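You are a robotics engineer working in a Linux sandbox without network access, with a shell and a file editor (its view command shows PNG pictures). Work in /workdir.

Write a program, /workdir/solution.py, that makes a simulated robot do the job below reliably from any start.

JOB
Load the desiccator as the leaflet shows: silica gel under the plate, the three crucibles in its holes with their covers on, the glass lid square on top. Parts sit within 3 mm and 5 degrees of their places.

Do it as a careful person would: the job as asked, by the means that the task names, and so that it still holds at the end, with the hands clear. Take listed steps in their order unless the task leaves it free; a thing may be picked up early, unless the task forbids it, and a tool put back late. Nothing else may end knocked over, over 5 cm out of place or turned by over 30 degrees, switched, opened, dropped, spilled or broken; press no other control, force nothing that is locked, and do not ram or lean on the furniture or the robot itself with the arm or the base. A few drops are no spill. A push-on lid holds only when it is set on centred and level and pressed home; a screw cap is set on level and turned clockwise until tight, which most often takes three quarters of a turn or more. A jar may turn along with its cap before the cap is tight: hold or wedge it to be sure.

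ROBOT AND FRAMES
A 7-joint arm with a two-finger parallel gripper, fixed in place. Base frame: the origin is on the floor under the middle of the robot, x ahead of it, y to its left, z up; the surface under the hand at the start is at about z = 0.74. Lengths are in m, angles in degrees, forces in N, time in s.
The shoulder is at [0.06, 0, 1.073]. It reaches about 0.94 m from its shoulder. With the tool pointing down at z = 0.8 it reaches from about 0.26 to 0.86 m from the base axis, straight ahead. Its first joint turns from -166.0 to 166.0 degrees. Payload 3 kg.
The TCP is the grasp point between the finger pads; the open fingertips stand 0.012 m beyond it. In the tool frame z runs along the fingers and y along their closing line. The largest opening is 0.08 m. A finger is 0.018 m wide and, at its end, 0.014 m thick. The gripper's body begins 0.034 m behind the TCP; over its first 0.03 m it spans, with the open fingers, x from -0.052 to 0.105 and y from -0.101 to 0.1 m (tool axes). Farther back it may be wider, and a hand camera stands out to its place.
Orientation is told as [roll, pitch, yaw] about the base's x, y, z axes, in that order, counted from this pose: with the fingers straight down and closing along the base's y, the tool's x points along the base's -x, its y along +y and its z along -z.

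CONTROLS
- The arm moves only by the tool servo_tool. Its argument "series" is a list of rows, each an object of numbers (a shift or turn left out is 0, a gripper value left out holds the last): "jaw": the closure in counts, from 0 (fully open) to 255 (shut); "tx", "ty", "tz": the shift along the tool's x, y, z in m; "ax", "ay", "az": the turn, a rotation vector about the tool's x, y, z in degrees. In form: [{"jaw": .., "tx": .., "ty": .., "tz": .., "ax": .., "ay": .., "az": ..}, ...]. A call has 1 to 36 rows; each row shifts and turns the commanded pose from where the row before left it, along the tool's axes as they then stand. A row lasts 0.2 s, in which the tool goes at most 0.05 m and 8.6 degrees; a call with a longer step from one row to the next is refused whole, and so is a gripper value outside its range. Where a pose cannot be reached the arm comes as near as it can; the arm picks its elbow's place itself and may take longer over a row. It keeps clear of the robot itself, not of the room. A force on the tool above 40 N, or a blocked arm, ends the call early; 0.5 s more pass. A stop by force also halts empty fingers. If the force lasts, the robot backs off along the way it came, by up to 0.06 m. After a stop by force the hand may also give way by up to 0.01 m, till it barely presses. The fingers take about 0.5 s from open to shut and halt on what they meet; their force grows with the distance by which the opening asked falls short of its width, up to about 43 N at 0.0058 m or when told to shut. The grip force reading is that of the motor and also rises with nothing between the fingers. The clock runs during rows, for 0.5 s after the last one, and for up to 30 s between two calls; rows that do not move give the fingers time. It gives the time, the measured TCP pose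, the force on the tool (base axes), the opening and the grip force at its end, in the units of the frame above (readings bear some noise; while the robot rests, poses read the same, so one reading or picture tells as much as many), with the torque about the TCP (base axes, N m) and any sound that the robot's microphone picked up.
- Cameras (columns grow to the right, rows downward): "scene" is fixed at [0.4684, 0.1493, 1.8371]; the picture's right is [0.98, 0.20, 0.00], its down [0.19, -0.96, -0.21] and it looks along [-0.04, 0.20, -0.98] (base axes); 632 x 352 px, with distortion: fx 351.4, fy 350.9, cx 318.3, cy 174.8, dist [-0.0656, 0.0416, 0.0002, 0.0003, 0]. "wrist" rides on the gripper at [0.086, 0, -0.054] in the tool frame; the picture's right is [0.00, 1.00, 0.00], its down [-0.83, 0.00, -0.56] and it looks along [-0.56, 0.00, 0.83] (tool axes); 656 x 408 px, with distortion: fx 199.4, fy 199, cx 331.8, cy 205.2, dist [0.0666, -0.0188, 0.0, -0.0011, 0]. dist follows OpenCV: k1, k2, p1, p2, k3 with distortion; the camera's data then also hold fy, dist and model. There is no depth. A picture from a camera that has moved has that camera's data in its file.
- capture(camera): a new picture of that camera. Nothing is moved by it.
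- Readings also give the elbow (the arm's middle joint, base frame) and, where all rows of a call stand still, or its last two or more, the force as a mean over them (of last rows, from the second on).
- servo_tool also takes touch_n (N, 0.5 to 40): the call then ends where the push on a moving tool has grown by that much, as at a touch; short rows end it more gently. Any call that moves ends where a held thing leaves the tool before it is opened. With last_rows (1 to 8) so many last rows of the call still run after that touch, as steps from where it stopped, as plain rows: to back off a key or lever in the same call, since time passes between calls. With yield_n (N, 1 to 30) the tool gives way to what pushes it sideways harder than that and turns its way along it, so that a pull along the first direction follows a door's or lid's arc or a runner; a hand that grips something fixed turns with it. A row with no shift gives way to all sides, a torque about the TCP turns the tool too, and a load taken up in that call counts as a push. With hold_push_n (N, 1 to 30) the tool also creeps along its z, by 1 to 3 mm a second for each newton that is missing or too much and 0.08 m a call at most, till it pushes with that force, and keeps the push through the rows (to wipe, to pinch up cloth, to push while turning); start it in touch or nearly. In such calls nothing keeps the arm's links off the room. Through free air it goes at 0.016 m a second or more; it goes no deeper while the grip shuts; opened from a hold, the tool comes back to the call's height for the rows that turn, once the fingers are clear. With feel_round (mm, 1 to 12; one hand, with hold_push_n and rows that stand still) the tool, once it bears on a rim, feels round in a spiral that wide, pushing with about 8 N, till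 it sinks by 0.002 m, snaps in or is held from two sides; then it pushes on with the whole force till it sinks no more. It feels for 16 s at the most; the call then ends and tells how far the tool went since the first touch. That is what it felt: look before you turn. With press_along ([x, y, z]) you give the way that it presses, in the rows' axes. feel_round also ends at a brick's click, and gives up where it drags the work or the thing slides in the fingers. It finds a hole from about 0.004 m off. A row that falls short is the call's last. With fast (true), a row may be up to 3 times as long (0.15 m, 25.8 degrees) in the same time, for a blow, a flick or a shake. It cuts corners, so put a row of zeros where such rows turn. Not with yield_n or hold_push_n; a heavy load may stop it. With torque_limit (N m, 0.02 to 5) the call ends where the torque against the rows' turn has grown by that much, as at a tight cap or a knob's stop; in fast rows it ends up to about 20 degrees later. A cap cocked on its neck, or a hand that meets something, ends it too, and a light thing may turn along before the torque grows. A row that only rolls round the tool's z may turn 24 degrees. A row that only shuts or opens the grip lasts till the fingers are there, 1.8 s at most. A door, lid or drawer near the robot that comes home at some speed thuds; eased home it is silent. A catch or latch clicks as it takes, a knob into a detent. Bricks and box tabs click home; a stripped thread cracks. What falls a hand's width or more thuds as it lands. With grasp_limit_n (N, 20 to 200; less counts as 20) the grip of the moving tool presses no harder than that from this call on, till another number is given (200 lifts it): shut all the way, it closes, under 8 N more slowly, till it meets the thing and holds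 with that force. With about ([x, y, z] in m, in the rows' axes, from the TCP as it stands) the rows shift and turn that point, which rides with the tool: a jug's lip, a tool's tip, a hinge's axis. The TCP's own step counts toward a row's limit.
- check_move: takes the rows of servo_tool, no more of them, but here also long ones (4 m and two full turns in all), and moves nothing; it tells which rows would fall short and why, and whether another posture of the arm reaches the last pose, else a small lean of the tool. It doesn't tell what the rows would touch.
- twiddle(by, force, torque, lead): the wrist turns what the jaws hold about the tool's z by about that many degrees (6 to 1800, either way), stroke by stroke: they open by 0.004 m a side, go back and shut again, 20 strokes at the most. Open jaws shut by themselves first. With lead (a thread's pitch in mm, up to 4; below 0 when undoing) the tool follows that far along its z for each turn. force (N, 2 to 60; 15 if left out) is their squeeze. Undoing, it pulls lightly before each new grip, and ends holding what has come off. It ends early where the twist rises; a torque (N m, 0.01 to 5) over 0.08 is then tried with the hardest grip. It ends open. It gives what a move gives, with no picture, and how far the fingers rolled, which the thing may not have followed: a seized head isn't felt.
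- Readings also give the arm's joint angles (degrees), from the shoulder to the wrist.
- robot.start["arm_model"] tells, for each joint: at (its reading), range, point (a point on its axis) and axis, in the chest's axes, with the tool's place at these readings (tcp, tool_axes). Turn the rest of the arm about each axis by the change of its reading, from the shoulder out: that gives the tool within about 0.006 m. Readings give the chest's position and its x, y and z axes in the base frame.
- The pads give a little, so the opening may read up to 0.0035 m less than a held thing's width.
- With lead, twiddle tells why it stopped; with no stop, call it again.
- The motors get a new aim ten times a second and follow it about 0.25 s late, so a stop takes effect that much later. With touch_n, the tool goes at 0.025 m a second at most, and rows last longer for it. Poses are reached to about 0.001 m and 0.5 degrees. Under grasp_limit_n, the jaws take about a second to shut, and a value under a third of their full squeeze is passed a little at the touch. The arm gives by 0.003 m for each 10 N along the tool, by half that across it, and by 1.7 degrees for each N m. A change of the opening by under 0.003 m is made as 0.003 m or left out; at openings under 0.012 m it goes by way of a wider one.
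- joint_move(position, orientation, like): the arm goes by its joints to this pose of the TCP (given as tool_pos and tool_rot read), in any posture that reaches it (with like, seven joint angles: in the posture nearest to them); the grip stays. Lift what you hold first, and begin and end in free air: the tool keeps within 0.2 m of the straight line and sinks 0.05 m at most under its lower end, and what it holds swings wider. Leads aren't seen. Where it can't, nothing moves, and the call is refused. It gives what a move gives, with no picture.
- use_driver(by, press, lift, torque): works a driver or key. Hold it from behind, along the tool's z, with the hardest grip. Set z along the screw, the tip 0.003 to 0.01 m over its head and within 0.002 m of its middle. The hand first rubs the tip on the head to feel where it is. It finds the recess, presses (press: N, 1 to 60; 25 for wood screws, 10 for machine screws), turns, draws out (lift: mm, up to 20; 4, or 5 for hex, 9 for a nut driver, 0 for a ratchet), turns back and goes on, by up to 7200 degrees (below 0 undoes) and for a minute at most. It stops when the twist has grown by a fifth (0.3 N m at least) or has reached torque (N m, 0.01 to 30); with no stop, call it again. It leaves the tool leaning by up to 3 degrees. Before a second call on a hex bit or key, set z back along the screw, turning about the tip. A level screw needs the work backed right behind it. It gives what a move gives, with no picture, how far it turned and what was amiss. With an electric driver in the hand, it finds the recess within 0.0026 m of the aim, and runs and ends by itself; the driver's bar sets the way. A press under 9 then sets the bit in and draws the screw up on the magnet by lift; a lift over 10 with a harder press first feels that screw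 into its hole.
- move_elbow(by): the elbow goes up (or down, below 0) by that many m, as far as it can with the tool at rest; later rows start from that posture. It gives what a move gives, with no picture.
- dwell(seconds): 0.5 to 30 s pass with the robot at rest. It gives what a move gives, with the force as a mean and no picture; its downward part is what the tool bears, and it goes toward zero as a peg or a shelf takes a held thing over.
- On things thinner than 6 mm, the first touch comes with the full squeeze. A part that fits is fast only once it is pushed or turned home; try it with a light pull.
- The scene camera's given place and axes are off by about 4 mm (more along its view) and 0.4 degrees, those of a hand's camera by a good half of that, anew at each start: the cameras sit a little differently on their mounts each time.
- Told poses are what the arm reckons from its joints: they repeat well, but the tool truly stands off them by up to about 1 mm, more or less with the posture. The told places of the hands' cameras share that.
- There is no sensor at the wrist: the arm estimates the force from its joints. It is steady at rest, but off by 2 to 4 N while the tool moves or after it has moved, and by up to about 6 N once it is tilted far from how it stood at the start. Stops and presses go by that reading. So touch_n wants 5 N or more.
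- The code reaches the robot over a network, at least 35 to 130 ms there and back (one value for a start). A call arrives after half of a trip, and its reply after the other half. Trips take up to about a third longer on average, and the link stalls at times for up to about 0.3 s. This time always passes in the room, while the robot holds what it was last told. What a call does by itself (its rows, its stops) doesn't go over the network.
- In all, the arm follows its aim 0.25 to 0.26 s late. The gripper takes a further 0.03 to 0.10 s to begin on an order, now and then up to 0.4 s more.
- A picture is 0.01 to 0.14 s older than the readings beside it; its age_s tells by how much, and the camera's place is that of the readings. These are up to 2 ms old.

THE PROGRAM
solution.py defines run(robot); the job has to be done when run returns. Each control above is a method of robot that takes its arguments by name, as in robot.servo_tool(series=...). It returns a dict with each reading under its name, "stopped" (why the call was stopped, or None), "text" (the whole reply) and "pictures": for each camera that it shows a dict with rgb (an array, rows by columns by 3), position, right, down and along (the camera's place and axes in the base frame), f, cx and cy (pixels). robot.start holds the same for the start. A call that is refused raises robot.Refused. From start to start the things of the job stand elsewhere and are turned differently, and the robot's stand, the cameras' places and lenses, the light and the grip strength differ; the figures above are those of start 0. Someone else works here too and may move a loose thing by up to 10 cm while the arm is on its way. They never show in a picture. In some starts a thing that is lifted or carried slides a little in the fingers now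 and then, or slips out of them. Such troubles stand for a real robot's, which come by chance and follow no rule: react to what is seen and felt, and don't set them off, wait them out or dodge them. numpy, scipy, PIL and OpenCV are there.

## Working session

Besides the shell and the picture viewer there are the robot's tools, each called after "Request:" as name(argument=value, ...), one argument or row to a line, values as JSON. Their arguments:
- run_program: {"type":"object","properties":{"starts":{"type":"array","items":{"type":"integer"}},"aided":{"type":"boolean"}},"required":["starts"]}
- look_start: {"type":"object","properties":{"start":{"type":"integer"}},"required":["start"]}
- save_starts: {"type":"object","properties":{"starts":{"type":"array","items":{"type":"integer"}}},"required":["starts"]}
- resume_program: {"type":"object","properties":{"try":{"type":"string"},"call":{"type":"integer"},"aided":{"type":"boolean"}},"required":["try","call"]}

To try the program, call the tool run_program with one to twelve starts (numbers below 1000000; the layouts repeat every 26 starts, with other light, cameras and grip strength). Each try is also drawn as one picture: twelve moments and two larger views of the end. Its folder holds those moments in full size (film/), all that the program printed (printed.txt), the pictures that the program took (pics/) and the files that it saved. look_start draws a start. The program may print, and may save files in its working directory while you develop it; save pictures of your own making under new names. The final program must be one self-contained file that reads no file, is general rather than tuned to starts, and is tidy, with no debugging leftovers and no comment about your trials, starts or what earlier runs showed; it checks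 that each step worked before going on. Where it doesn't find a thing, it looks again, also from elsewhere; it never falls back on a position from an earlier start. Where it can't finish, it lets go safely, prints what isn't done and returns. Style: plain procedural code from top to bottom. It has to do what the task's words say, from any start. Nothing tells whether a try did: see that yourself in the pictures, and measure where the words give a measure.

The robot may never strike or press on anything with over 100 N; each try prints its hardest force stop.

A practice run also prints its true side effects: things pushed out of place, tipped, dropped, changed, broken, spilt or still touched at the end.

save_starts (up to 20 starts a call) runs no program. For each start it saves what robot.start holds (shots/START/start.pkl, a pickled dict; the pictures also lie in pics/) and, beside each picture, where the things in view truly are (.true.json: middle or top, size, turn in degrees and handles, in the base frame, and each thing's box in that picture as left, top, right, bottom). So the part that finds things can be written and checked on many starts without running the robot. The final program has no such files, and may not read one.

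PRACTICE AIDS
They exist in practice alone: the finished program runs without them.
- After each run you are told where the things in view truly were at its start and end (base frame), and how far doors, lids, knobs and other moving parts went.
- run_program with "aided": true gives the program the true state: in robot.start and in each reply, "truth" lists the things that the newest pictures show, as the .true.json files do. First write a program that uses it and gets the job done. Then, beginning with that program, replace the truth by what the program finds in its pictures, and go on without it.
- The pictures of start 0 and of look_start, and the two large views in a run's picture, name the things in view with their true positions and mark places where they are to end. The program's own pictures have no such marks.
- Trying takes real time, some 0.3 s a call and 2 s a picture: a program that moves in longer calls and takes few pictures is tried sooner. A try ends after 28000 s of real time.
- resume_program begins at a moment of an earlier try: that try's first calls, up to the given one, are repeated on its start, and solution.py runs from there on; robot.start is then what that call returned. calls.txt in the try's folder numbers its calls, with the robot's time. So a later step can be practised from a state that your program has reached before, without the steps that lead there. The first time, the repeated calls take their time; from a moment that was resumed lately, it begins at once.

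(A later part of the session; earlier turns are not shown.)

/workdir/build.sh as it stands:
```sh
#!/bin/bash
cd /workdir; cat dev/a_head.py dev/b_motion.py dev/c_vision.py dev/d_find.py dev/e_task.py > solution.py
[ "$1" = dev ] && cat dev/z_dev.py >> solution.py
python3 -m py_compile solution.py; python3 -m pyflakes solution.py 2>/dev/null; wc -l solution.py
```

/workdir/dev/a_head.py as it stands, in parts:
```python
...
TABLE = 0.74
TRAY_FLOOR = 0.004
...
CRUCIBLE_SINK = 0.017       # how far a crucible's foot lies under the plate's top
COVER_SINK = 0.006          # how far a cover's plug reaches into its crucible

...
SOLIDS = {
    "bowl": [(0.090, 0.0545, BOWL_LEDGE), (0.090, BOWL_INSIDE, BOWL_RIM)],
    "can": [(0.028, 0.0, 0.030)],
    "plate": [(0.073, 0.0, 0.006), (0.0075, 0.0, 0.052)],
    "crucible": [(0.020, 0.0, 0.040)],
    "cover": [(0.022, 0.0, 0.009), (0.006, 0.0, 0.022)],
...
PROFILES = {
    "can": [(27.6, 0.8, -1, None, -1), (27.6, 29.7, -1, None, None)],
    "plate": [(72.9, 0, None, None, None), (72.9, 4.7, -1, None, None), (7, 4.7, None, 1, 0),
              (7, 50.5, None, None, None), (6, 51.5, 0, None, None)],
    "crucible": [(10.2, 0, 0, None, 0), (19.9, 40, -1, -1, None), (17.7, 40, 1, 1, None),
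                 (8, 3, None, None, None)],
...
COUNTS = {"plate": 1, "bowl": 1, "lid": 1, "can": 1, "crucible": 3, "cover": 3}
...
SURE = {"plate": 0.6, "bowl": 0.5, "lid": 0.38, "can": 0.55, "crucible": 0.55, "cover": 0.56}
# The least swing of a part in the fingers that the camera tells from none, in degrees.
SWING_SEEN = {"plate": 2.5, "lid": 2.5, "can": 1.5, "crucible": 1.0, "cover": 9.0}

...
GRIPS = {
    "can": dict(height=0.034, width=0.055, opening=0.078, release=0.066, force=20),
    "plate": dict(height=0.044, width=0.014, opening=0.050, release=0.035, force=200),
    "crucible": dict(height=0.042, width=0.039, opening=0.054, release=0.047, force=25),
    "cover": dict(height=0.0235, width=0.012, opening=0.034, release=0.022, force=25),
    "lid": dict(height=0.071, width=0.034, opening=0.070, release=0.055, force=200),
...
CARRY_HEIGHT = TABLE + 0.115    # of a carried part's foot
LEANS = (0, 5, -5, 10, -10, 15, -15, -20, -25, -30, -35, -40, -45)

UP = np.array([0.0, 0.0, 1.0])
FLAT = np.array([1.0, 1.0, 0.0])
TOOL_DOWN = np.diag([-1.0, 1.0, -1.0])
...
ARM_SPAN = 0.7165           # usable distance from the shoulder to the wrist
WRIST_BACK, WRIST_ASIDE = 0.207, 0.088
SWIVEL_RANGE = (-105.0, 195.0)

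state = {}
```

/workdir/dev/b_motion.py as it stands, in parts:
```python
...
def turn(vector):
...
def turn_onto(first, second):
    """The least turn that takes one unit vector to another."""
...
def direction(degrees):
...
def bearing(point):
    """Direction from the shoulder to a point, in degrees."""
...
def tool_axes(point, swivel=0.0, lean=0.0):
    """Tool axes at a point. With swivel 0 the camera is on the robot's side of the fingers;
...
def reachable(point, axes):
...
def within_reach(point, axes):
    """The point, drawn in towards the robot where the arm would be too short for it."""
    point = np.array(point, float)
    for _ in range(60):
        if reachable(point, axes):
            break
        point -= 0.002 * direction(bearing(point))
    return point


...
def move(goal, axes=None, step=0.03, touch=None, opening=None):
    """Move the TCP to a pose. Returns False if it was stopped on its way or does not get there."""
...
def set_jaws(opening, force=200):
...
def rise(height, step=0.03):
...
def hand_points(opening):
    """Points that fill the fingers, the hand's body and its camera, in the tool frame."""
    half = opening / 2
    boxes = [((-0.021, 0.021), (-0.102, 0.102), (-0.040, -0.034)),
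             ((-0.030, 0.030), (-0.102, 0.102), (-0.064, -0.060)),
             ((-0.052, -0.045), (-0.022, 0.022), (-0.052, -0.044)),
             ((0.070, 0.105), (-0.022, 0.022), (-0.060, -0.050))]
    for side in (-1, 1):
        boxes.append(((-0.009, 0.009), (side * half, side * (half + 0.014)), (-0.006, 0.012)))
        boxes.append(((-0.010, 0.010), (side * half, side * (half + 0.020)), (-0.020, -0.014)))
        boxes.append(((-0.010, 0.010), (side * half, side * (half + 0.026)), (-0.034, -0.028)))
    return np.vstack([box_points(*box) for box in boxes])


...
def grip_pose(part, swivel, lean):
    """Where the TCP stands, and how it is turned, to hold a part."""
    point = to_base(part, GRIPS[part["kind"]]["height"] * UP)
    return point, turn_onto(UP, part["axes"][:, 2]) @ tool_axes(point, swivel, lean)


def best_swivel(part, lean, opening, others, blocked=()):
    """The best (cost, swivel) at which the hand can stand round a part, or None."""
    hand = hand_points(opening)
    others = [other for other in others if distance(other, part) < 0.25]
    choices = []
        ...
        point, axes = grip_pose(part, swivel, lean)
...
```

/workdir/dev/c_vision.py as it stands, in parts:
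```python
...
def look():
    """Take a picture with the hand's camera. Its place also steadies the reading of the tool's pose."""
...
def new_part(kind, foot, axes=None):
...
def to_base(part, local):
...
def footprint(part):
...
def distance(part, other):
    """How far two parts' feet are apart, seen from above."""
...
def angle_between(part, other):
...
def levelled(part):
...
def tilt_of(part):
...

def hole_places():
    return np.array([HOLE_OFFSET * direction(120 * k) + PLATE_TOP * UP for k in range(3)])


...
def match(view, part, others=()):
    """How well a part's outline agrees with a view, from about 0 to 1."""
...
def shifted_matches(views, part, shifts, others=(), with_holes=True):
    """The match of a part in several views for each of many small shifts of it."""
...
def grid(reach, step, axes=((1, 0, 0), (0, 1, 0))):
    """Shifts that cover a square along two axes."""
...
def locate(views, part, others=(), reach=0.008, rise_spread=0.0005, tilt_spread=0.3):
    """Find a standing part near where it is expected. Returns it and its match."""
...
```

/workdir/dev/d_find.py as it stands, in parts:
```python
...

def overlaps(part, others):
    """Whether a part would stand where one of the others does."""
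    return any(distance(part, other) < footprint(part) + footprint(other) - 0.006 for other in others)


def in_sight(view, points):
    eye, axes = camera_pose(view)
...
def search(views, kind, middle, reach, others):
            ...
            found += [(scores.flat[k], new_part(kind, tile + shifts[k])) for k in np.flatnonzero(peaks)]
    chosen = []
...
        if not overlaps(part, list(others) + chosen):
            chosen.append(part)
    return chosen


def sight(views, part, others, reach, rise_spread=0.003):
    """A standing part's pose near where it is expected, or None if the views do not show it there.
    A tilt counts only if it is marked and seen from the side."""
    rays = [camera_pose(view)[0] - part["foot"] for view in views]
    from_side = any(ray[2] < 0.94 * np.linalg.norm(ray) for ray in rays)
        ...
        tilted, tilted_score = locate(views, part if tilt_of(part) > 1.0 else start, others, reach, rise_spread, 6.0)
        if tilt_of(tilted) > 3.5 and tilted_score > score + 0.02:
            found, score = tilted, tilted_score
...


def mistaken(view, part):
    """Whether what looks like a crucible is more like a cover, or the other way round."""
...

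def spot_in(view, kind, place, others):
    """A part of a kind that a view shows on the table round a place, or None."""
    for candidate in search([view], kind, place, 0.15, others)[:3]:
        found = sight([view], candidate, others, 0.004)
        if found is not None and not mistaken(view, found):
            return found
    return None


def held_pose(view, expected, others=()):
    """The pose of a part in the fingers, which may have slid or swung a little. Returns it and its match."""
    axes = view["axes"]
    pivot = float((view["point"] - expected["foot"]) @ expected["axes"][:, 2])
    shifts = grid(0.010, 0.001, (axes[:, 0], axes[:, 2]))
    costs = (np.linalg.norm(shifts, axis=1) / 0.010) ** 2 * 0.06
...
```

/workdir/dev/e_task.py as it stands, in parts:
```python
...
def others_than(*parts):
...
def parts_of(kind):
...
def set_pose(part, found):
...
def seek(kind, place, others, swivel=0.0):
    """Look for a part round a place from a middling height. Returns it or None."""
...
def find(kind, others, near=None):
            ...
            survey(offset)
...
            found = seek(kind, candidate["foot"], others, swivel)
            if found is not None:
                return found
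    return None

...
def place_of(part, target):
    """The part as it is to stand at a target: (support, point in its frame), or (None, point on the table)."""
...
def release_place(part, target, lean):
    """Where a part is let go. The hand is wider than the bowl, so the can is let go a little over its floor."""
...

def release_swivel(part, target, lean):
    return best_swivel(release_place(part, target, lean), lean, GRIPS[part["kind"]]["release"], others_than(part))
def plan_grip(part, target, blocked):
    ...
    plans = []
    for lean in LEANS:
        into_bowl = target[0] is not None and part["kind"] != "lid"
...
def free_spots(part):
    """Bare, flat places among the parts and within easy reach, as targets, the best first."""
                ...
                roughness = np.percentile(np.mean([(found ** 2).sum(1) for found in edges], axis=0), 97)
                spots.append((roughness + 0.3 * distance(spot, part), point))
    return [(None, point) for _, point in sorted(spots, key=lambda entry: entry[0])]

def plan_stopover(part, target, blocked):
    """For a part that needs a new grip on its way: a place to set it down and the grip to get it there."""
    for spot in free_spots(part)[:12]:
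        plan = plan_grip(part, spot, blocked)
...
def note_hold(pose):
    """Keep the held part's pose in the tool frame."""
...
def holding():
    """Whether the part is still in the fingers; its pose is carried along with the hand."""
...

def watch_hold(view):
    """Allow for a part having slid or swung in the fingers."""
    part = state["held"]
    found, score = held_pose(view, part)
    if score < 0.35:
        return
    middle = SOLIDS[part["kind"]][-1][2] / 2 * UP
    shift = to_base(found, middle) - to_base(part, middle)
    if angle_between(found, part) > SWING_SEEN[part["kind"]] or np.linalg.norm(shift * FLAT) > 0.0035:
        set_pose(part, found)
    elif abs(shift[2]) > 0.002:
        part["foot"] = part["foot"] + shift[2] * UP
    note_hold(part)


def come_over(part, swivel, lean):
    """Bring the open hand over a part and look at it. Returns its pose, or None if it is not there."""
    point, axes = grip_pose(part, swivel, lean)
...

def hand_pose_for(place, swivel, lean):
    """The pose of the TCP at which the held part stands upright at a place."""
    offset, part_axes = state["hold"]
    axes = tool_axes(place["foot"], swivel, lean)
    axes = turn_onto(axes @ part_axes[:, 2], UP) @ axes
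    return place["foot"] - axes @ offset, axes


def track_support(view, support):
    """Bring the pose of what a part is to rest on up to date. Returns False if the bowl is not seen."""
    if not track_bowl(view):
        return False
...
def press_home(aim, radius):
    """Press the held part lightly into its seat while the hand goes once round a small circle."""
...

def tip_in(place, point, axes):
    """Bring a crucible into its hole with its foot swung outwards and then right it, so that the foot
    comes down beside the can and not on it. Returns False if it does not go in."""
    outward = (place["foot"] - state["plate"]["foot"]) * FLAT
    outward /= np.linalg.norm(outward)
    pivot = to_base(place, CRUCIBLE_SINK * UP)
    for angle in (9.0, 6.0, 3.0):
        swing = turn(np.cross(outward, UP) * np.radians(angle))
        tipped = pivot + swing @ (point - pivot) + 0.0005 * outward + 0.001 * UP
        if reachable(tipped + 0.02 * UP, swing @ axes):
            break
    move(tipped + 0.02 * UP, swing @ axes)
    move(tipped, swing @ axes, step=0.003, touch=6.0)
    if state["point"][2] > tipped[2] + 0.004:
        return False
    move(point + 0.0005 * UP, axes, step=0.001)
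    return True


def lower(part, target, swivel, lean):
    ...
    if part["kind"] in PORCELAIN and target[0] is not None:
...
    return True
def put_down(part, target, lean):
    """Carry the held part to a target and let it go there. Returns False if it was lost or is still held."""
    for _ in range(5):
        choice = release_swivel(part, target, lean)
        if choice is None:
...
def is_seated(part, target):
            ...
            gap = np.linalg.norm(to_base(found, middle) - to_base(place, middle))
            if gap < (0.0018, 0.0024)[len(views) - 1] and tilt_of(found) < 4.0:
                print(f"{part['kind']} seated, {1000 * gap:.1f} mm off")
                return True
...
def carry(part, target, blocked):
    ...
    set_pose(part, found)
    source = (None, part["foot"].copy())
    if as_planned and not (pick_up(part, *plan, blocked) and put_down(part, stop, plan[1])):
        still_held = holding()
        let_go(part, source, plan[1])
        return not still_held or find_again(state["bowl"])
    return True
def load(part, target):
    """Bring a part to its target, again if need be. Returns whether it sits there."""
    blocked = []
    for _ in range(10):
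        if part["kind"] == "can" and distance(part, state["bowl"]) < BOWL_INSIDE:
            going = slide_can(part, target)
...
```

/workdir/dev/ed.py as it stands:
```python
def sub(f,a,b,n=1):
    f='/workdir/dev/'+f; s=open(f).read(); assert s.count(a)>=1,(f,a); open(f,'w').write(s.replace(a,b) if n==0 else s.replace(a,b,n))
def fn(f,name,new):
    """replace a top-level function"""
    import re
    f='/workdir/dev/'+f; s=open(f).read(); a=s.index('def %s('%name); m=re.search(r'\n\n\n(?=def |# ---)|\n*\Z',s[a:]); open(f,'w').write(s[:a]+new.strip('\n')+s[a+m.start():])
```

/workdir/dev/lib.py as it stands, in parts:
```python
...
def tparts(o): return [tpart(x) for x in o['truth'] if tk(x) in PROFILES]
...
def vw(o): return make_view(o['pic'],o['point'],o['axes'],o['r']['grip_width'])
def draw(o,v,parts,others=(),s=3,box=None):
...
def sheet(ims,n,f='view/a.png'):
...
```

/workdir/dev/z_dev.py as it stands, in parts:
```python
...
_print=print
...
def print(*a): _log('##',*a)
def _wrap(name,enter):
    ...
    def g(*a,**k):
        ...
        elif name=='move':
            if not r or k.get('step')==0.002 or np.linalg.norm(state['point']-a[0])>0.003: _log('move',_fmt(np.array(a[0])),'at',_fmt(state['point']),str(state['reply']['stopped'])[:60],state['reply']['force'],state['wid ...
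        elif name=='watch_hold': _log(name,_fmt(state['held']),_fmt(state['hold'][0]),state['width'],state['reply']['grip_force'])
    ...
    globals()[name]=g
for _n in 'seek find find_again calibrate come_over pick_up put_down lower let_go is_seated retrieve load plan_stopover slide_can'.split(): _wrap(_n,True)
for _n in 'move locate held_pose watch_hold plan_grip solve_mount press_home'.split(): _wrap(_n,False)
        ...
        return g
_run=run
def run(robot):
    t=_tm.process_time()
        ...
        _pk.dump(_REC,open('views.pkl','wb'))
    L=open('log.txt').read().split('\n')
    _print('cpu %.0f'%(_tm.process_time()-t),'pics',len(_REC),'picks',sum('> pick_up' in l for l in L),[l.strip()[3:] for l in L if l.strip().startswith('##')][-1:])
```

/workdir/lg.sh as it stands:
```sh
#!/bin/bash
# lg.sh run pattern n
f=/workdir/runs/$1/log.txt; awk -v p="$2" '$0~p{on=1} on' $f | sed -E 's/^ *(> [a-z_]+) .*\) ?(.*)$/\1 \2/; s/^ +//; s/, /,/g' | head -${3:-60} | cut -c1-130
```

View /workdir/view/a.png

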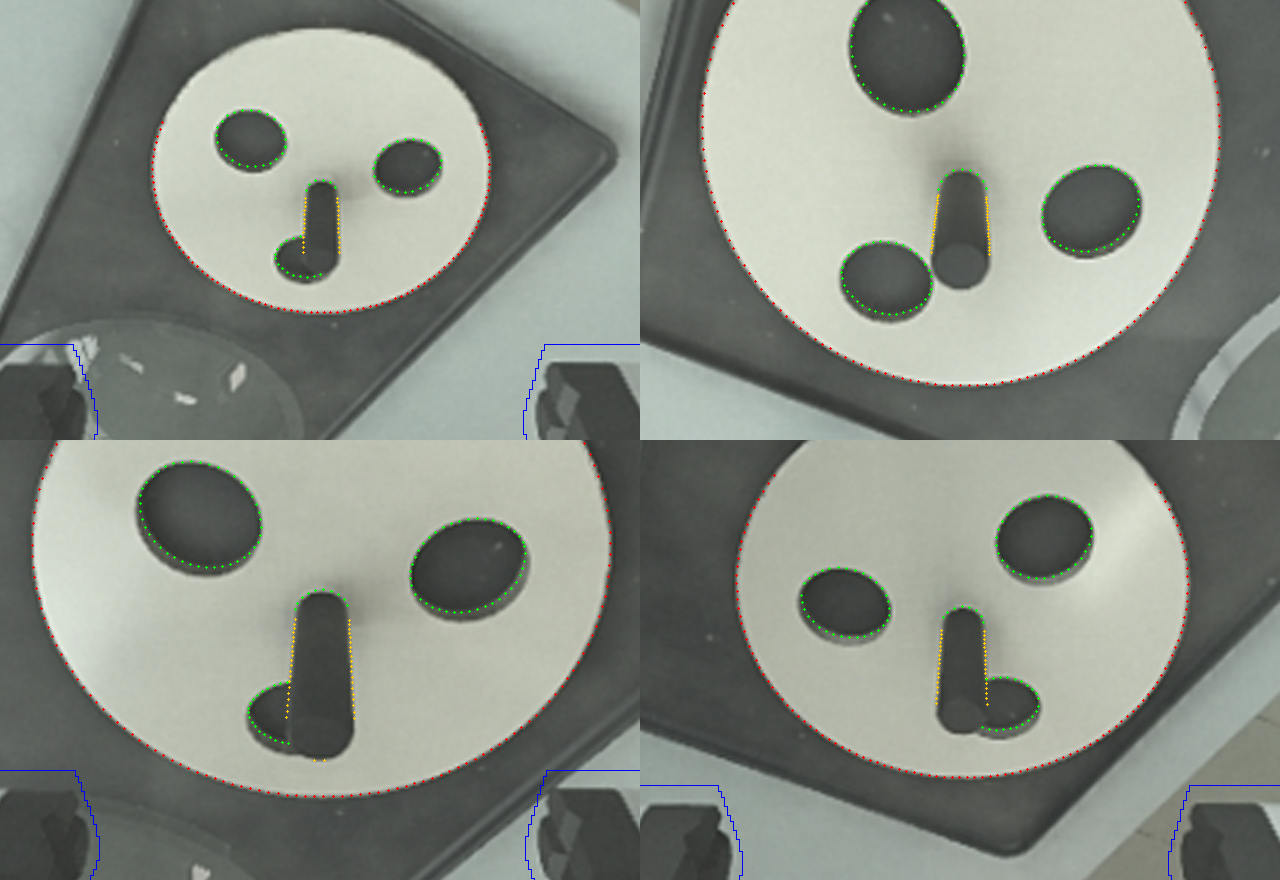

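```bash
cd /workdir; cp /tmp/c_old.py dev/c_vision.py; python3 - <<'E'
exec(open('/workdir/dev/ed.py').read())
sub('a_head.py','COVER_SINK =','CRUCIBLE_PIVOT = 0.0205     # the height over its foot about which it rocks in its hole\nCOVER_SINK =')
sub('a_head.py','"crucible": 1.0, "cover"','"crucible": 2.0, "cover"')
sub('d_find.py','tilt_of(tilted) > 3.5 and tilted_score > score + 0.02','tilt_of(tilted) > (2.5 if part["kind"] == "crucible" else 3.5) and tilted_score > score + 0.02')
fn('e_task.py','watch_hold','''
def watch_hold(view):
    """Allow for a part having slid or swung in the fingers."""
    part = state["held"]
    found, score = held_pose(view, part)
    if score < 0.35:
        return
    middle = SOLIDS[part["kind"]][-1][2] * (1.0 if part["kind"] == "crucible" else 0.5) * UP
    shift = to_base(found, middle) - to_base(part, middle)
    swung = angle_between(found, part) > SWING_SEEN[part["kind"]]
    if np.linalg.norm(shift * FLAT) > 0.0035 or (swung and part["kind"] != "crucible"):
        set_pose(part, found)
    else:
        axes = found["axes"] if swung else part["axes"]
        part.update(foot=to_base(part, middle) - axes @ middle + shift * UP * (abs(shift[2]) > 0.002), axes=axes)
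    note_hold(part)
''')
fn('e_task.py','pick_up','''
def grasp(part, swivel, lean, blocked):
    """Go down round a part and shut the fingers on it. Returns False if it is not in the hand after that."""
    grip, others = GRIPS[part["kind"]], others_than(part)
    point, axes = grip_pose(part, swivel, lean)
    if not move(point, axes, step=0.005, touch=7.0) and state["point"][2] > point[2] + 0.0015:
        blocked.append(swivel)
        return False
    found, score = locate([look()], part, others, 0.006, 0.0003, 0.3)
    if score < 0.4 or distance(found, part) > 0.003:
        return False
    closing = state["axes"][:, 1]
    middle = to_base(part, grip["height"] * UP)
    note_hold(new_part(part["kind"], part["foot"] + closing * ((state["point"] - middle) @ closing), part["axes"]))
    set_jaws(0.0, grip["force"])
    state["held"] = part
    return holding()


def pick_up(part, swivel, lean, blocked):
    """Take a part and lift it. Returns False if it is not in the hand after that."""
    if grasp(part, swivel, lean, blocked):
        rise(state["point"][2] + 0.03, step=0.015)
    return holding()


def set_upright(crucible, swivel, lean, blocked):
    """Right a crucible that leans in its hole, without lifting it."""
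    pivot = to_base(crucible, CRUCIBLE_PIVOT * UP)
    if grasp(crucible, swivel, lean, blocked):
        upright = new_part("crucible", pivot - CRUCIBLE_PIVOT * UP)
        point, axes = hand_pose_for(upright, swivel, lean)
        move(point + 0.0005 * UP, axes, step=0.001)
        move(point - 0.004 * UP, axes, step=0.003, touch=6.0)
        press_home(point, 0.0)
        holding()
    state["held"] = None
    set_jaws(GRIPS["crucible"]["release"])
''')
fn('e_task.py','tip_in','''
def tip_in(place, point, axes):
    """Bring a crucible into its hole with its foot swung outwards and then right it, so that the foot
    comes down beside the can and not on it. Returns False if it does not go in."""
    outward = (place["foot"] - state["plate"]["foot"]) * FLAT
    pivot = to_base(place, CRUCIBLE_PIVOT * UP)
    for angle in (8.0, 6.0, 3.0):
        swing = turn(np.cross(outward / np.linalg.norm(outward), UP) * np.radians(angle))
        tipped = pivot + swing @ (point - pivot) + 0.001 * UP
        if reachable(tipped + 0.01 * UP, swing @ axes):
            break
    for goal, goal_axes in ((point + 0.009 * UP, axes), (tipped, swing @ axes)):
        move(goal, goal_axes, step=0.003, touch=6.0)
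        if state["point"][2] > goal[2] + 0.004:
            return False
    move(point + 0.0005 * UP, axes, step=0.001)
    return True
''')
sub('e_task.py','''    source = (None, part["foot"].copy())
    if as_planned and not''','''    source = (None, part["foot"].copy())
    offset = part["foot"] - place_of(part, target)["foot"]
    if as_planned and part["kind"] == "crucible" and np.linalg.norm(offset) < 0.008:
        set_upright(part, *plan, blocked)
    elif as_planned and not''')
sub('e_task.py','''            if gap < (0.0018, 0.0024)[len(views) - 1] and tilt_of(found) < 4.0:
''','''            if gap < (0.0018, 0.0024)[len(views) - 1] and tilt_of(found) < 2.5:
                set_pose(part, locate(views, levelled(dict(found, foot=found["foot"] * FLAT + place["foot"] * UP)),
                                      others_than(part), 0.002, 0.0001, 0.1)[0])
''')
sub('z_dev.py','plan_stopover slide_can','plan_stopover slide_can set_upright')
s=open('/workdir/dev/z_dev.py').read()
s=s.replace('''    L=open('log.txt')''','''    _end(robot)
    L=open('log.txt')''').replace('''_run=run
''','''def _end(robot):
    T={}
    for o in _REC[-8:]+[dict(truth=robot.capture(camera='scene').get('truth',[]))] if _T[0] else ():
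        for x in o['truth']:
            if x['name'].split()[-1] in COUNTS:
                for k in [k for k,y in T.items() if y['name']==x['name'] and (COUNTS[x['name'].split()[-1]]==1 or np.linalg.norm(np.subtract(y['centre'],x['centre']))<0.02)]: del T[k]
                T[id(x)]=x
    b=[x for x in T.values() if x['name'].endswith('bowl')]
    if b: _print(' '.join('%s %.1f/%d'%(x['name'].split()[-1][:3],1000*np.linalg.norm(np.subtract(x['centre'],b[0]['centre'])[:2]),x['tilt']) for x in sorted(T.values(),key=lambda x:x['name']) if x is not b[0]))
_run=run
''').replace("""'picks',sum('> pick_up' in l for l in L)""","""[(k,sum('> '+k in l for l in L)) for k in ('pick_up','set_upright','slide_can','find_again','let_go')]""")
open('/workdir/dev/z_dev.py','w').write(s)
E
./build.sh dev
```

```text
1340 solution.py
```

Request:
run_program(
  starts=[23,19,3],
  aided=true,
)

```text
start 23: the program ran to its end; ended at 245 s after 159 calls; force stops 0; side effects: none; picture: runs/021_start23/film.png
truly, at the start (base frame, m): desiccator bowl middle [0.528, 0.324, 0.783], turned -50.0 degrees; silica gel can middle [0.938, -0.006, 0.755], turned 117.0 degrees; porcelain plate middle [0.299, 0.409, 0.77], turned -20.0 degrees; crucible middle [0.725, 0.204, 0.764], turned -45.0 degrees; crucible cover middle [0.605, 0.085, 0.751], turned -164.0 degrees; crucible middle [0.776, 0.153, 0.764], turned -45.0 degrees; crucible cover middle [0.717, 0.093, 0.755], turned -45.0 degrees; crucible middle [0.827, 0.102, 0.764], turned -45.0 degrees; crucible cover middle [0.769, 0.041, 0.755], turned -45.0 degrees; desiccator lid middle [0.424, 0.558, 0.783], turned -40.0 degrees; desiccator tray middle [0.367, 0.491, 0.745], turned -40.0 degrees
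truly, at the end (base frame, m): desiccator bowl middle [0.528, 0.324, 0.783], turned -50.0 degrees; silica gel can middle [0.978, 0.006, 0.755], turned 117.0 degrees; porcelain plate middle [0.299, 0.409, 0.77], turned -20.0 degrees; crucible middle [0.725, 0.204, 0.764], turned -45.0 degrees; crucible cover middle [0.605, 0.085, 0.751], turned -164.0 degrees; crucible middle [0.776, 0.153, 0.764], turned -45.0 degrees; crucible cover middle [0.717, 0.093, 0.755], turned -45.0 degrees; crucible middle [0.827, 0.102, 0.764], turned -45.0 degrees; crucible cover middle [0.769, 0.041, 0.755], turned -45.0 degrees; desiccator lid middle [0.424, 0.558, 0.783], turned -40.0 degrees; crucible tray middle [0.771, 0.099, 0.745], turned -45.0 degrees
cru 230.7/0 cru 301.2/0 cru 372.4/0 cov 251.1/0 cov 298.5/0 cov 371.7/0 lid 256.1/0 pla 244.3/0 can 551.0/0
cpu 29 pics 42 [('pick_up', 2), ('set_upright', 0), ('slide_can', 0), ('find_again', 4), ('let_go', 2)] ['Not done: the silica gel is not in its place, nor are the steps after that.']

start 19: the program ran to its end; ended at 384 s after 235 calls; force stops 0; side effects: none; picture: runs/021_start19/film.png
truly, at the start (base frame, m): desiccator bowl middle [0.539, 0.466, 0.783], turned -56.0 degrees; silica gel can middle [0.775, 0.036, 0.755], turned 0.0 degrees; porcelain plate middle [0.219, 0.577, 0.77], turned -27.0 degrees; crucible middle [0.655, 0.345, 0.764], turned -45.0 degrees; crucible cover middle [0.573, 0.194, 0.751], turned 137.0 degrees; crucible middle [0.706, 0.294, 0.764], turned -45.0 degrees; crucible cover middle [0.646, 0.235, 0.755], turned -45.0 degrees; crucible middle [0.757, 0.243, 0.764], turned -45.0 degrees; crucible cover middle [0.699, 0.182, 0.755], turned -45.0 degrees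; desiccator lid middle [0.362, 0.708, 0.783], turned -47.0 degrees; crucible tray middle [0.7, 0.24, 0.745], turned -45.0 degrees
truly, at the end (base frame, m): desiccator bowl middle [0.54, 0.466, 0.783], turned -56.0 degrees; porcelain plate middle [0.541, 0.468, 0.812], turned -58.0 degrees; crucible middle [0.543, 0.429, 0.794], turned -49.0 degrees; crucible cover middle [0.575, 0.489, 0.819], turned 160.0 degrees; crucible middle [0.507, 0.486, 0.794], turned -84.0 degrees; crucible cover middle [0.543, 0.428, 0.819], turned -25.0 degrees; crucible middle [0.574, 0.488, 0.794], turned -20.0 degrees; crucible cover middle [0.508, 0.486, 0.819], turned -29.0 degrees; desiccator lid middle [0.54, 0.467, 0.865], turned -73.0 degrees; crucible tray middle [0.7, 0.24, 0.745], turned -45.0 degrees; desiccator tray middle [0.297, 0.648, 0.745], turned -47.0 degrees
cru 37.1/0 cru 38.6/1 cru 40.5/0 cov 41.9/0 cov 38.1/0 cov 37.7/1 lid 1.0/0 pla 2.2/0 can 1.4/0
cpu 45 pics 71 [('pick_up', 9), ('set_upright', 1), ('slide_can', 0), ('find_again', 0), ('let_go', 0)] ['The desiccator is loaded.']

start 3: the program ran to its end; ended at 361 s after 227 calls; force stops 0; side effects: none; picture: runs/021_start3/film.png
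truly, at the start (base frame, m): desiccator bowl middle [0.62, 0.345, 0.783], turned -47.0 degrees; silica gel can middle [0.859, 0.028, 0.759], turned 44.0 degrees; porcelain plate middle [0.337, 0.458, 0.77], turned -34.0 degrees; crucible middle [0.761, 0.239, 0.764], turned -45.0 degrees; crucible cover middle [0.69, 0.085, 0.753], turned 139.0 degrees; crucible middle [0.812, 0.188, 0.764], turned -45.0 degrees; crucible cover middle [0.752, 0.129, 0.755], turned -45.0 degrees; crucible middle [0.863, 0.137, 0.764], turned -45.0 degrees; crucible cover middle [0.805, 0.076, 0.755], turned -45.0 degrees; desiccator lid middle [0.494, 0.572, 0.783], turned -54.0 degrees; crucible tray middle [0.806, 0.134, 0.745], turned -45.0 degrees
truly, at the end (base frame, m): desiccator bowl middle [0.62, 0.346, 0.783], turned -47.0 degrees; porcelain plate middle [0.622, 0.346, 0.812], turned -62.0 degrees; crucible middle [0.621, 0.307, 0.794], turned 40.0 degrees; crucible cover middle [0.59, 0.367, 0.819], turned 129.0 degrees; crucible middle [0.589, 0.367, 0.794], turned -92.0 degrees; crucible cover middle [0.622, 0.308, 0.819], turned -26.0 degrees; crucible cover middle [0.657, 0.365, 0.819], turned -20.0 degrees; desiccator lid middle [0.621, 0.346, 0.865], turned -75.0 degrees; desiccator tray middle [0.423, 0.52, 0.745], turned -54.0 degrees
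cru 39.0/1 cru 37.4/1 cru 40.7/1 cov 36.6/1 cov 38.1/1 cov 41.6/1 lid 1.0/0 pla 2.0/0 can 2.0/0
cpu 43 pics 69 [('pick_up', 9), ('set_upright', 0), ('slide_can', 0), ('find_again', 1), ('let_go', 0)] ['The desiccator is loaded.']
```

```bash
cd /workdir; for r in 021_start19 021_start3; do ./lg.sh $r "## can seated" 600 | grep -e '^press' -e '##' -e False -e 'locate (<plate ..... ..... 78' -e 'locate (<plate .*,78' -e '^move.*stopped.*force' | head -24 | cut -c1-78; done; ./lg.sh 021_start23 "load <can" 200 | grep -v -e ^locate -e ^pic -e '^>' | uniq -c | head -40 | cut -c4-120
```

```text
## can seated,1.0 mm off
locate (<plate [538.5,465.9,784.9] 0 err[-1,0,-1] t0> 0.9804)
locate (<plate [538.6,466.0,784.9] 0 err[0,0,-1] t0> 0.9799)
locate (<plate [538.6,465.9,784.8] 0 err[-1,0,-1] t0> 0.982)
locate (<plate [538.1,465.5,785.8] 0 err[-1,0,0] t0> 0.9612)
## plate seated,1.1 mm off
locate (<plate [538.4,465.7,785.5] 0 err[-1,0,-1] t0> 0.9524)
move [0.5706,0.4865,0.8122] at [0.5711,0.4854,0.816] stopped in row 3: the for
press_home [0.5706,0.4865,0.8152] [0.5717,0.4871,0.8159] [1.5,-0.1,6.7]
## crucible seated,1.2 mm off
locate (<plate [539.6,466.2,785.3] 0 err[0,-1,-1] t0> 0.8736)
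move [0.5072,0.4834,0.8152] at [0.5073,0.484,0.8176] stopped in row 5: the for
move [0.5046,0.4848,0.8113] at [0.5053,0.4848,0.8169] stopped in row 3: the fo
press_home [0.5046,0.4848,0.8143] [0.5055,0.4854,0.8167] [0.0,-1.0,9.2]
## crucible seated,1.1 mm off
locate (<plate [540.8,466.7,785.3] 0 err[0,1,-1] t0> 0.6384)
move [0.5424,0.4279,0.8119] at [0.5425,0.4289,0.8162] stopped in row 3: the fo
press_home [0.5424,0.4279,0.8149] [0.5427,0.4288,0.816] [-2.4,0.7,10.3]
< is_seated False t=241
move [0.542,0.4272,0.8122] at [0.5423,0.4274,0.8165] stopped in row 3: the for
press_home [0.542,0.4272,0.8162] [0.5426,0.4273,0.8163] [-3.0,-1.9,9.8]
## crucible seated,0.7 mm off
move [0.5734,0.4877,0.8274] at [0.5738,0.4884,0.8306] stopped in row 10: the f
press_home [0.5734,0.4877,0.8304] [0.5739,0.4884,0.8306] [-1.1,1.1,8.9]
## can seated,1.6 mm off
move [0.6201,0.3456,0.8272] at [0.6202,0.3457,0.8293] stopped in row 18: the f
locate (<plate [620.2,345.5,784.8] 0 err[1,0,-1] t0> 0.9792)
locate (<plate [620.2,345.5,784.8] 0 err[1,1,-1] t0> 0.9784)
locate (<plate [620.2,345.5,784.6] 0 err[1,0,-1] t0> 0.9792)
locate (<plate [619.7,345.2,785.8] 0 err[1,0,0] t0> 0.9689)
## plate seated,1.4 mm off
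locate (<plate [619.5,345.1,785.4] 0 err[1,0,-1] t0> 0.9635)
move [0.6537,0.3636,0.8122] at [0.6538,0.3635,0.8155] stopped in row 3: the fo
press_home [0.6537,0.3636,0.8152] [0.6545,0.3639,0.8155] [-1.0,-2.6,6.1]
## crucible seated,0.8 mm off
locate (<plate [621.0,345.1,785.0] 0 err[1,0,-1] t0> 0.8846)
move [0.5883,0.3655,0.8128] at [0.5886,0.3644,0.8171] stopped in row 3: the fo
press_home [0.5883,0.3655,0.8158] [0.5892,0.3655,0.8168] [-3.6,-5.7,7.3]
## crucible seated,1.4 mm off
locate (<plate [622.4,345.5,785.0] 0 err[0,1,-1] t0> 0.7794)
move [0.621,0.307,0.8115] at [0.6205,0.3071,0.8155] stopped in row 3: the forc
press_home [0.621,0.307,0.8145] [0.6212,0.3079,0.8149] [-1.5,-4.6,8.3]
## crucible seated,1.0 mm off
move [0.6571,0.3649,0.8267] at [0.6572,0.365,0.8309] stopped in row 10: the fo
press_home [0.6571,0.3649,0.8297] [0.6575,0.3652,0.8308] [-2.5,-3.3,6.9]
## cover seated,1.0 mm off
move [0.5895,0.3664,0.8268] at [0.5892,0.3665,0.8306] stopped in row 8: the fo
press_home [0.5895,0.3664,0.8298] [0.5899,0.3671,0.8304] [-2.6,-3.7,8.6]
   1 plan_grip None
   1 plan_grip (180 -35)
   1 plan_grip (15 0)
   1 < plan_stopover ((None [0.5415,0.1217,0.74]) (180 -35)) t=81
   1 < come_over <can [938.8,-6.6,739.3] 0 err[1,-1,-1] t0> t=89
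   1 < pick_up True t=95
   1 held_pose (<can [539.2,120.4,854.8] 6 err[1,0,-1] t0> 0.8696)
   1 watch_hold <can [539.2,120.4,854.8] 6 err[1,0,-1] t0> [-0.0228,0.0001,0.0272] 0.0549 20.9
   1 move [0.5411,0.1223,0.84] at [0.5451,0.1233,0.8517] None [-0.7,-0.1,-2.1] 0.0549
   1 < lower False t=106
   1 held_pose (<can [541.2,121.8,854.3] 1 err[0,0,-2] t5> 0.8164)
   1 watch_hold <can [541.0,122.0,854.3] 0 err[0,0,-2] t5> [-0.0228,0.0001,0.0272] 0.0549 21.3
   1 move [0.5411,0.1223,0.84] at [0.5432,0.1227,0.8677] None [-1.0,-0.8,-0.8] 0.0549
   1 < lower False t=112
   1 held_pose (<can [541.0,122.7,855.2] 1 err[0,0,-2] t5> 0.883)
   1 watch_hold <can [540.9,122.8,855.2] 1 err[0,0,-2] t5> [-0.0228,0.0001,0.0272] 0.0549 20.3
   1 move [0.5411,0.1223,0.84] at [0.5437,0.1233,0.8669] None [-0.9,-0.9,-1.0] 0.0549
   1 < lower False t=118
   1 held_pose (<can [540.9,121.5,854.3] 1 err[1,0,-2] t4> 0.867)
   1 watch_hold <can [540.2,121.9,854.2] 0 err[0,0,-2] t4> [-0.0228,0.0001,0.0272] 0.0546 21.0
   1 move [0.5411,0.1223,0.84] at [0.5433,0.123,0.8675] None [-0.2,-1.2,-1.5] 0.0546
   1 < lower False t=124
   1 held_pose (<can [542.1,122.4,855.3] 1 err[1,0,-2] t4> 0.8625)
   1 watch_hold <can [541.5,122.5,855.3] 0 err[1,0,-2] t4> [-0.0228,0.0001,0.0272] 0.0546 20.5
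   1 move [0.5411,0.1223,0.84] at [0.5446,0.1236,0.8528] None [-1.0,-1.1,-0.8] 0.0546
   1 < lower False t=132
   1 < put_down False t=132
   1 held_pose (<can [938.8,-6.4,853.0] 0 err[0,1,-2] t4> 0.9091)
   1 watch_hold <can [938.4,-6.6,853.0] 0 err[-1,0,-2] t4> [-0.0228,0.0001,0.0272] 0.0546 20.1
   1 held_pose (<can [939.1,-6.1,804.8] 1 err[0,1,-1] t4> 0.9167)
   1 watch_hold <can [938.8,-6.5,804.9] 0 err[0,0,-1] t4> [-0.0228,0.0001,0.0272] 0.0546 20.5
   1 move [0.9385,-0.0059,0.7718] at [0.9401,-0.007,0.7744] None [1.0,-0.9,3.2] 0.0546
   1 < lower True t=145
   1 < put_down True t=147
   1 move [0.94,-0.007,0.876] at [0.9394,-0.0064,0.8727] None [-0.8,-0.4,-1.3] 0.0655
   1 < let_go None t=150
   1 < seek <bowl [528.8,324.9,740.1] 0 err[1,1,0] t0> t=156
   1 < find <bowl [528.8,324.9,740.1] 0 err[1,1,0] t0> t=156
   1 < find_again True t=158
   1 < seek <can [939.4,-5.9,740.8] 0 err[-1,1,1] t0> t=162
```

```bash
cd /workdir; python3 - <<'E'
exec(open('/workdir/dev/ed.py').read())
sub('a_head.py','''COVER_SINK =''','''LYING_TILT = 76.4           # of the axis of a crucible that lies on its side, in degrees
LYING_FOOT = 0.0099         # the height of its foot's middle then
COVER_SINK =''')
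sub('a_head.py','''-40, -45)
''','''-40, -45)
RIGHTING_LEANS = (35, 40, 45, -50, 50, -55, 55, -60, -65, -70, -75)     # against a lying crucible's axis
STEEPEST_LEANS = (-56, 38)      # beyond them the hand's body or its camera would meet the table
''')
sub('a_head.py','''WRIST_BACK, WRIST_ASIDE = 0.207, 0.088
''','''UPPER_ARM, FOREARM, FOREARM_KINK = 0.3266, 0.3928, 12.1
WRIST_BACK, WRIST_ASIDE = 0.207, 0.088
''')
fn('b_motion.py','reachable','''
def wrist_place(point, axes):
    """Where the wrist is, seen from the shoulder, for a pose of the tool."""
    along = axes[:, 2]
    flange = point - WRIST_BACK * along - state["shoulder"]
    aside = flange - (flange @ along) * along
    return flange - WRIST_ASIDE * aside / np.linalg.norm(aside)


def reachable(point, axes):
    """Whether the arm is long enough for a pose and its wrist need not bend too far backwards."""
    wrist = wrist_place(point, axes)
    span = np.linalg.norm(wrist)
    if not 0.25 < span < ARM_SPAN:
        return False
    outward = direction(bearing(state["shoulder"] + wrist))
    at_wrist = np.arccos((FOREARM ** 2 + span ** 2 - UPPER_ARM ** 2) / (2 * FOREARM * span))
    forearm_slope = np.degrees(np.arcsin(wrist[2] / span) - at_wrist) - FOREARM_KINK
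    tool_slope = np.degrees(np.arctan2(axes[:, 2] @ outward, -axes[2, 2])) - 90.0
    sideways = abs(axes[:, 2] @ np.cross(UP, outward))
    return forearm_slope - tool_slope > (-18.0 if sideways < 0.15 else 10.0)
''')
sub('b_motion.py','''        if reachable(point, axes):
            break
        point -=''','''        if np.linalg.norm(wrist_place(point, axes)) < ARM_SPAN:
            break
        point -=''')
sub('b_motion.py','''((0.070, 0.105), (-0.022, 0.022), (-0.060, -0.050))]''','''((0.070, 0.105), (-0.022, 0.022), (-0.060, -0.050))]
    boxes += [((x, x), (-0.04, 0.04), (-0.20, -0.10)) for x in (-0.055, 0.055)]''')
sub('b_motion.py','''    point = to_base(part, GRIPS[part["kind"]]["height"] * UP)
''','''    point = to_base(part, GRIPS[part["kind"]]["height"] * UP) + 0.005 * UP * is_lying(part)
''')
sub('b_motion.py','distance(other, part) < 0.25]','distance(other, part) < 0.3]')
sub('c_vision.py','''def hole_places''','''def is_lying(part):
    return tilt_of(part) > 45.0


def middle_of(part):
    return to_base(part, SOLIDS[part["kind"]][-1][2] / 2 * UP)


def hole_places''')
fn('d_find.py','overlaps','''
def overlaps(part, others):
    """Whether a part would be where one of the others is."""
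    return any(np.linalg.norm((middle_of(part) - middle_of(other)) * FLAT) < footprint(part) + footprint(other) - 0.012
               for other in others)
''')
fn('d_find.py','search','''
def search(views, kind, middle, reach, others, lying=False):
    """Parts of a kind that may stand, or lie, on the table round a middle, the likeliest first."""
    side, dislike, headings = (0.1, 0.0, 12) if reach > 0.3 else (0.05, 1.0, 24)
    height = TABLE + (0.0 if kind == "bowl" else 0.75 * TRAY_FLOOR) + LYING_FOOT * lying
    stances = [turn(np.radians(LYING_TILT) * direction(360 * k / headings)) for k in range(headings)]
    tiles = middle * FLAT + height * UP + grid(reach, side)
    radius = np.linalg.norm((tiles - state["shoulder"])[:, :2], axis=1)
    shifts = grid(side / 2, 0.0025)
    count = int(round(np.sqrt(len(shifts))))
    found = []
    for tile in tiles[(radius > 0.3) & (radius < 1.02)]:
        showing = [view for view in views if in_sight(view, tile + grid(side / 2, side / 2)).any()]
        for axes in (stances if lying else [np.eye(3)]) if showing else ():
            scores = shifted_matches(showing, new_part(kind, tile, axes), shifts, with_holes=False).reshape(count, count)
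            peaks = (scores >= cv2.dilate(scores, np.ones((9, 9)))) & (scores > 0.25)
            found += [(scores.flat[k], new_part(kind, tile + shifts[k], axes)) for k in np.flatnonzero(peaks)]
    chosen = []
    for _, part in sorted(found, key=lambda entry: dislike * np.linalg.norm(entry[1]["foot"] - middle) - entry[0]):
        if len(chosen) < 3 and not overlaps(part, list(others) + chosen):
            chosen.append(part)
    return chosen
''')
sub('d_find.py','''    """A standing part's pose near where it is expected, or None if the views do not show it there.
    A tilt counts only if it is marked and seen from the side."""
''','''    """A part's pose near where it is expected, or None if the views do not show it there.
    A standing part's tilt counts only if it is marked and seen from the side."""
    if is_lying(part):
        found, score = locate(views, locate(views, part, others, reach, 0.003, 2.0)[0], others, 0.002, 0.003, 2.0)
        return found if score > SURE[part["kind"]] else None
''')
fn('d_find.py','spot_in','''
def spot_in(view, kind, place, others):
    """A part of a kind that a view shows on the table round a place, or None."""
    seen = []
    for lying in (False, True) if kind == "crucible" else (False,):
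        for candidate in search([view], kind, place, 0.15, others, lying):
            found = sight([view], candidate, others, 0.004)
            if found is not None and not mistaken(view, found):
                seen.append((match(view, found, others), found))
                break
        if seen and seen[0][0] > 0.75:
            break
    return max(seen, key=lambda entry: entry[0])[1] if seen else None
''')
sub('e_task.py','''        for candidate in search(state["survey"], kind, state["middle"], 0.6, others)[:3]:
            found = seek(kind, candidate["foot"], others, swivel)
            if found is not None:
                return found
''','''        for lying in (False, True) if kind == "crucible" and offset == 15.0 else (False,):
            for candidate in search(state["survey"], kind, state["middle"], 0.6, others, lying):
                found = seek(kind, candidate["foot"], others, swivel)
                if found is not None:
                    return found
''')
fn('e_task.py','release_swivel','''
def release_swivel(part, target, lean, blocked=()):
    return best_swivel(release_place(part, target, lean), np.clip(lean, *STEEPEST_LEANS),
                       GRIPS[part["kind"]]["release"], others_than(part), blocked)
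''')
sub('e_task.py','    for lean in LEANS:','    for lean in RIGHTING_LEANS if is_lying(part) else LEANS:')
sub('e_task.py','''    return [(None, point) for _, point in sorted(spots, key=lambda entry: entry[0])]''','''    chosen = []
    for cost, point in sorted(spots, key=lambda entry: entry[0]):
        if all(np.linalg.norm(point - other) > 0.025 for other in chosen):
            chosen.append(point)
    return [(None, point) for point in chosen]''')
sub('e_task.py','''                spots.append((roughness + 0.3 * distance(spot, part), point))''','''                if roughness < 0.5:
                    spots.append((roughness + 0.3 * distance(spot, part), point))''')
sub('e_task.py','for cost, point in sorted(spots','for _, point in sorted(spots')
sub('e_task.py','free_spots(part)[:12]','free_spots(part)[:40]')
fn('e_task.py','hand_pose_for','''
def hand_pose_for(place, swivel, lean):
    """The pose of the TCP at which the held part stands at a place: upright, or, where the hand cannot
    lean that far, so nearly upright that it settles on its foot."""
    offset, part_axes = state["hold"]
    axes = tool_axes(place["foot"], swivel, np.clip(lean, *STEEPEST_LEANS))
    if STEEPEST_LEANS[0] <= lean <= STEEPEST_LEANS[1]:
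        axes = turn_onto(axes @ part_axes[:, 2], UP) @ axes
    edge = PROFILES[place["kind"]][0][0] / 1000 * np.linalg.norm(axes @ part_axes[:, 2] * FLAT)
    return place["foot"] + edge * UP - axes @ offset, axes
''')
fn('e_task.py','press_home','''
def press_home(aim):
    """Press the held part lightly into its seat; under that load the arm gives a little outwards."""
    move(aim * FLAT - 0.0007 * direction(bearing(aim)) + (state["point"][2] - 0.003) * UP, step=0.002)
''')
sub('e_task.py','press_home(point, 0.0)','press_home(point)')
sub('e_task.py','press_home(point, 0.001 if part["kind"] == "crucible" else 0.0)','press_home(point)')
sub('e_task.py','''        rise(state["point"][2] + 0.03, step=0.015)
    return holding()''','''        move(within_reach(state["point"] + 0.015 * UP - 0.015 * state["axes"][:, 2], state["axes"]), step=0.015)
    return holding()''')
sub('e_task.py','''    for _ in range(5):
        choice = release_swivel(part, target, lean)''','''    blocked = []
    for _ in range(5):
        choice = release_swivel(part, target, lean, blocked)''')
sub('e_task.py','''            return True
        if not holding():
            return False
    return False''','''            return True
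        if not holding():
            return False
        if distance(place_of(part, target), aimed) < 0.005:
            blocked.append(choice[1])
    return False''')
sub('e_task.py','''            middle = SOLIDS[part["kind"]][-1][2] / 2 * UP
            gap = np.linalg.norm(to_base(found, middle) - to_base(place, middle))
''','''            gap = np.linalg.norm(middle_of(found) - middle_of(place))
''')
sub('z_dev.py',"if not r or k.get('step')==0.002 or","if not r or")
E
cat > dev/t_lie.py <<'E'
exec(open('/workdir/dev/lib.py').read()); exec(open('/workdir/dev/e_task.py').read())
D=load('/workdir/runs/011_start19'); ims=[]
for k in (34,35,36):
    o=D[k]; state['mount_error']=o['cal']; v=vw(o); T=tparts(o); L=[p for p in T if p['tilt']>40][0]
    t=time.time(); oth=[p for p in T if p is not L]; f=spot_in(v,'crucible',L['foot']+[0.02,0.01,0],oth)
    print(k,time.time()-t,f and (np.round((middle_of(f)-middle_of(L))*1000,1),tilt_of(f),match(v,f,oth)))
    if f: ims.append(draw(o,v,[f],oth,s=4,box=300))
sheet(ims,3)
state['parts']=o['parts']; state['survey']=[vw(q) for q in D[:3]]; state['held']=None
for p in state['parts']: state[p['kind']]=p
c=min(parts_of('crucible'),key=lambda p:distance(p,L)); t=time.time(); print(len(free_spots(c)),time.time()-t)
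tg=(state['plate'],hole_places()[0]-CRUCIBLE_SINK*UP)
for r in (0,0.06,0.11):
  for h in range(0,360,30):
    foot=f['foot']+r*direction(bearing(f['foot'])+70*(r==0)); c.update(foot=foot,axes=turn(np.radians(LYING_TILT)*direction(h+90+bearing(foot))))
    t=time.time(); s,p=plan_stopover(c,tg,[]); print('r%.2f h%d'%(np.linalg.norm((foot-state['shoulder'])[:2]),h),p,s and release_swivel(c,s,p[1])[1],s and round(np.linalg.norm((s[1]-state['shoulder'])[:2]),2),'%.0fs'%(time.time()-t),end=' | ')
  print()
E
python3 dev/t_lie.py 2>&1 | sed 's/np.float64//g'
```

```text
Traceback (most recent call last):
  File "/workdir/dev/t_lie.py", line 2, in <module>
    D=load('/workdir/runs/011_start19'); ims=[]
TypeError: load() missing 1 required positional argument: 'target'
```

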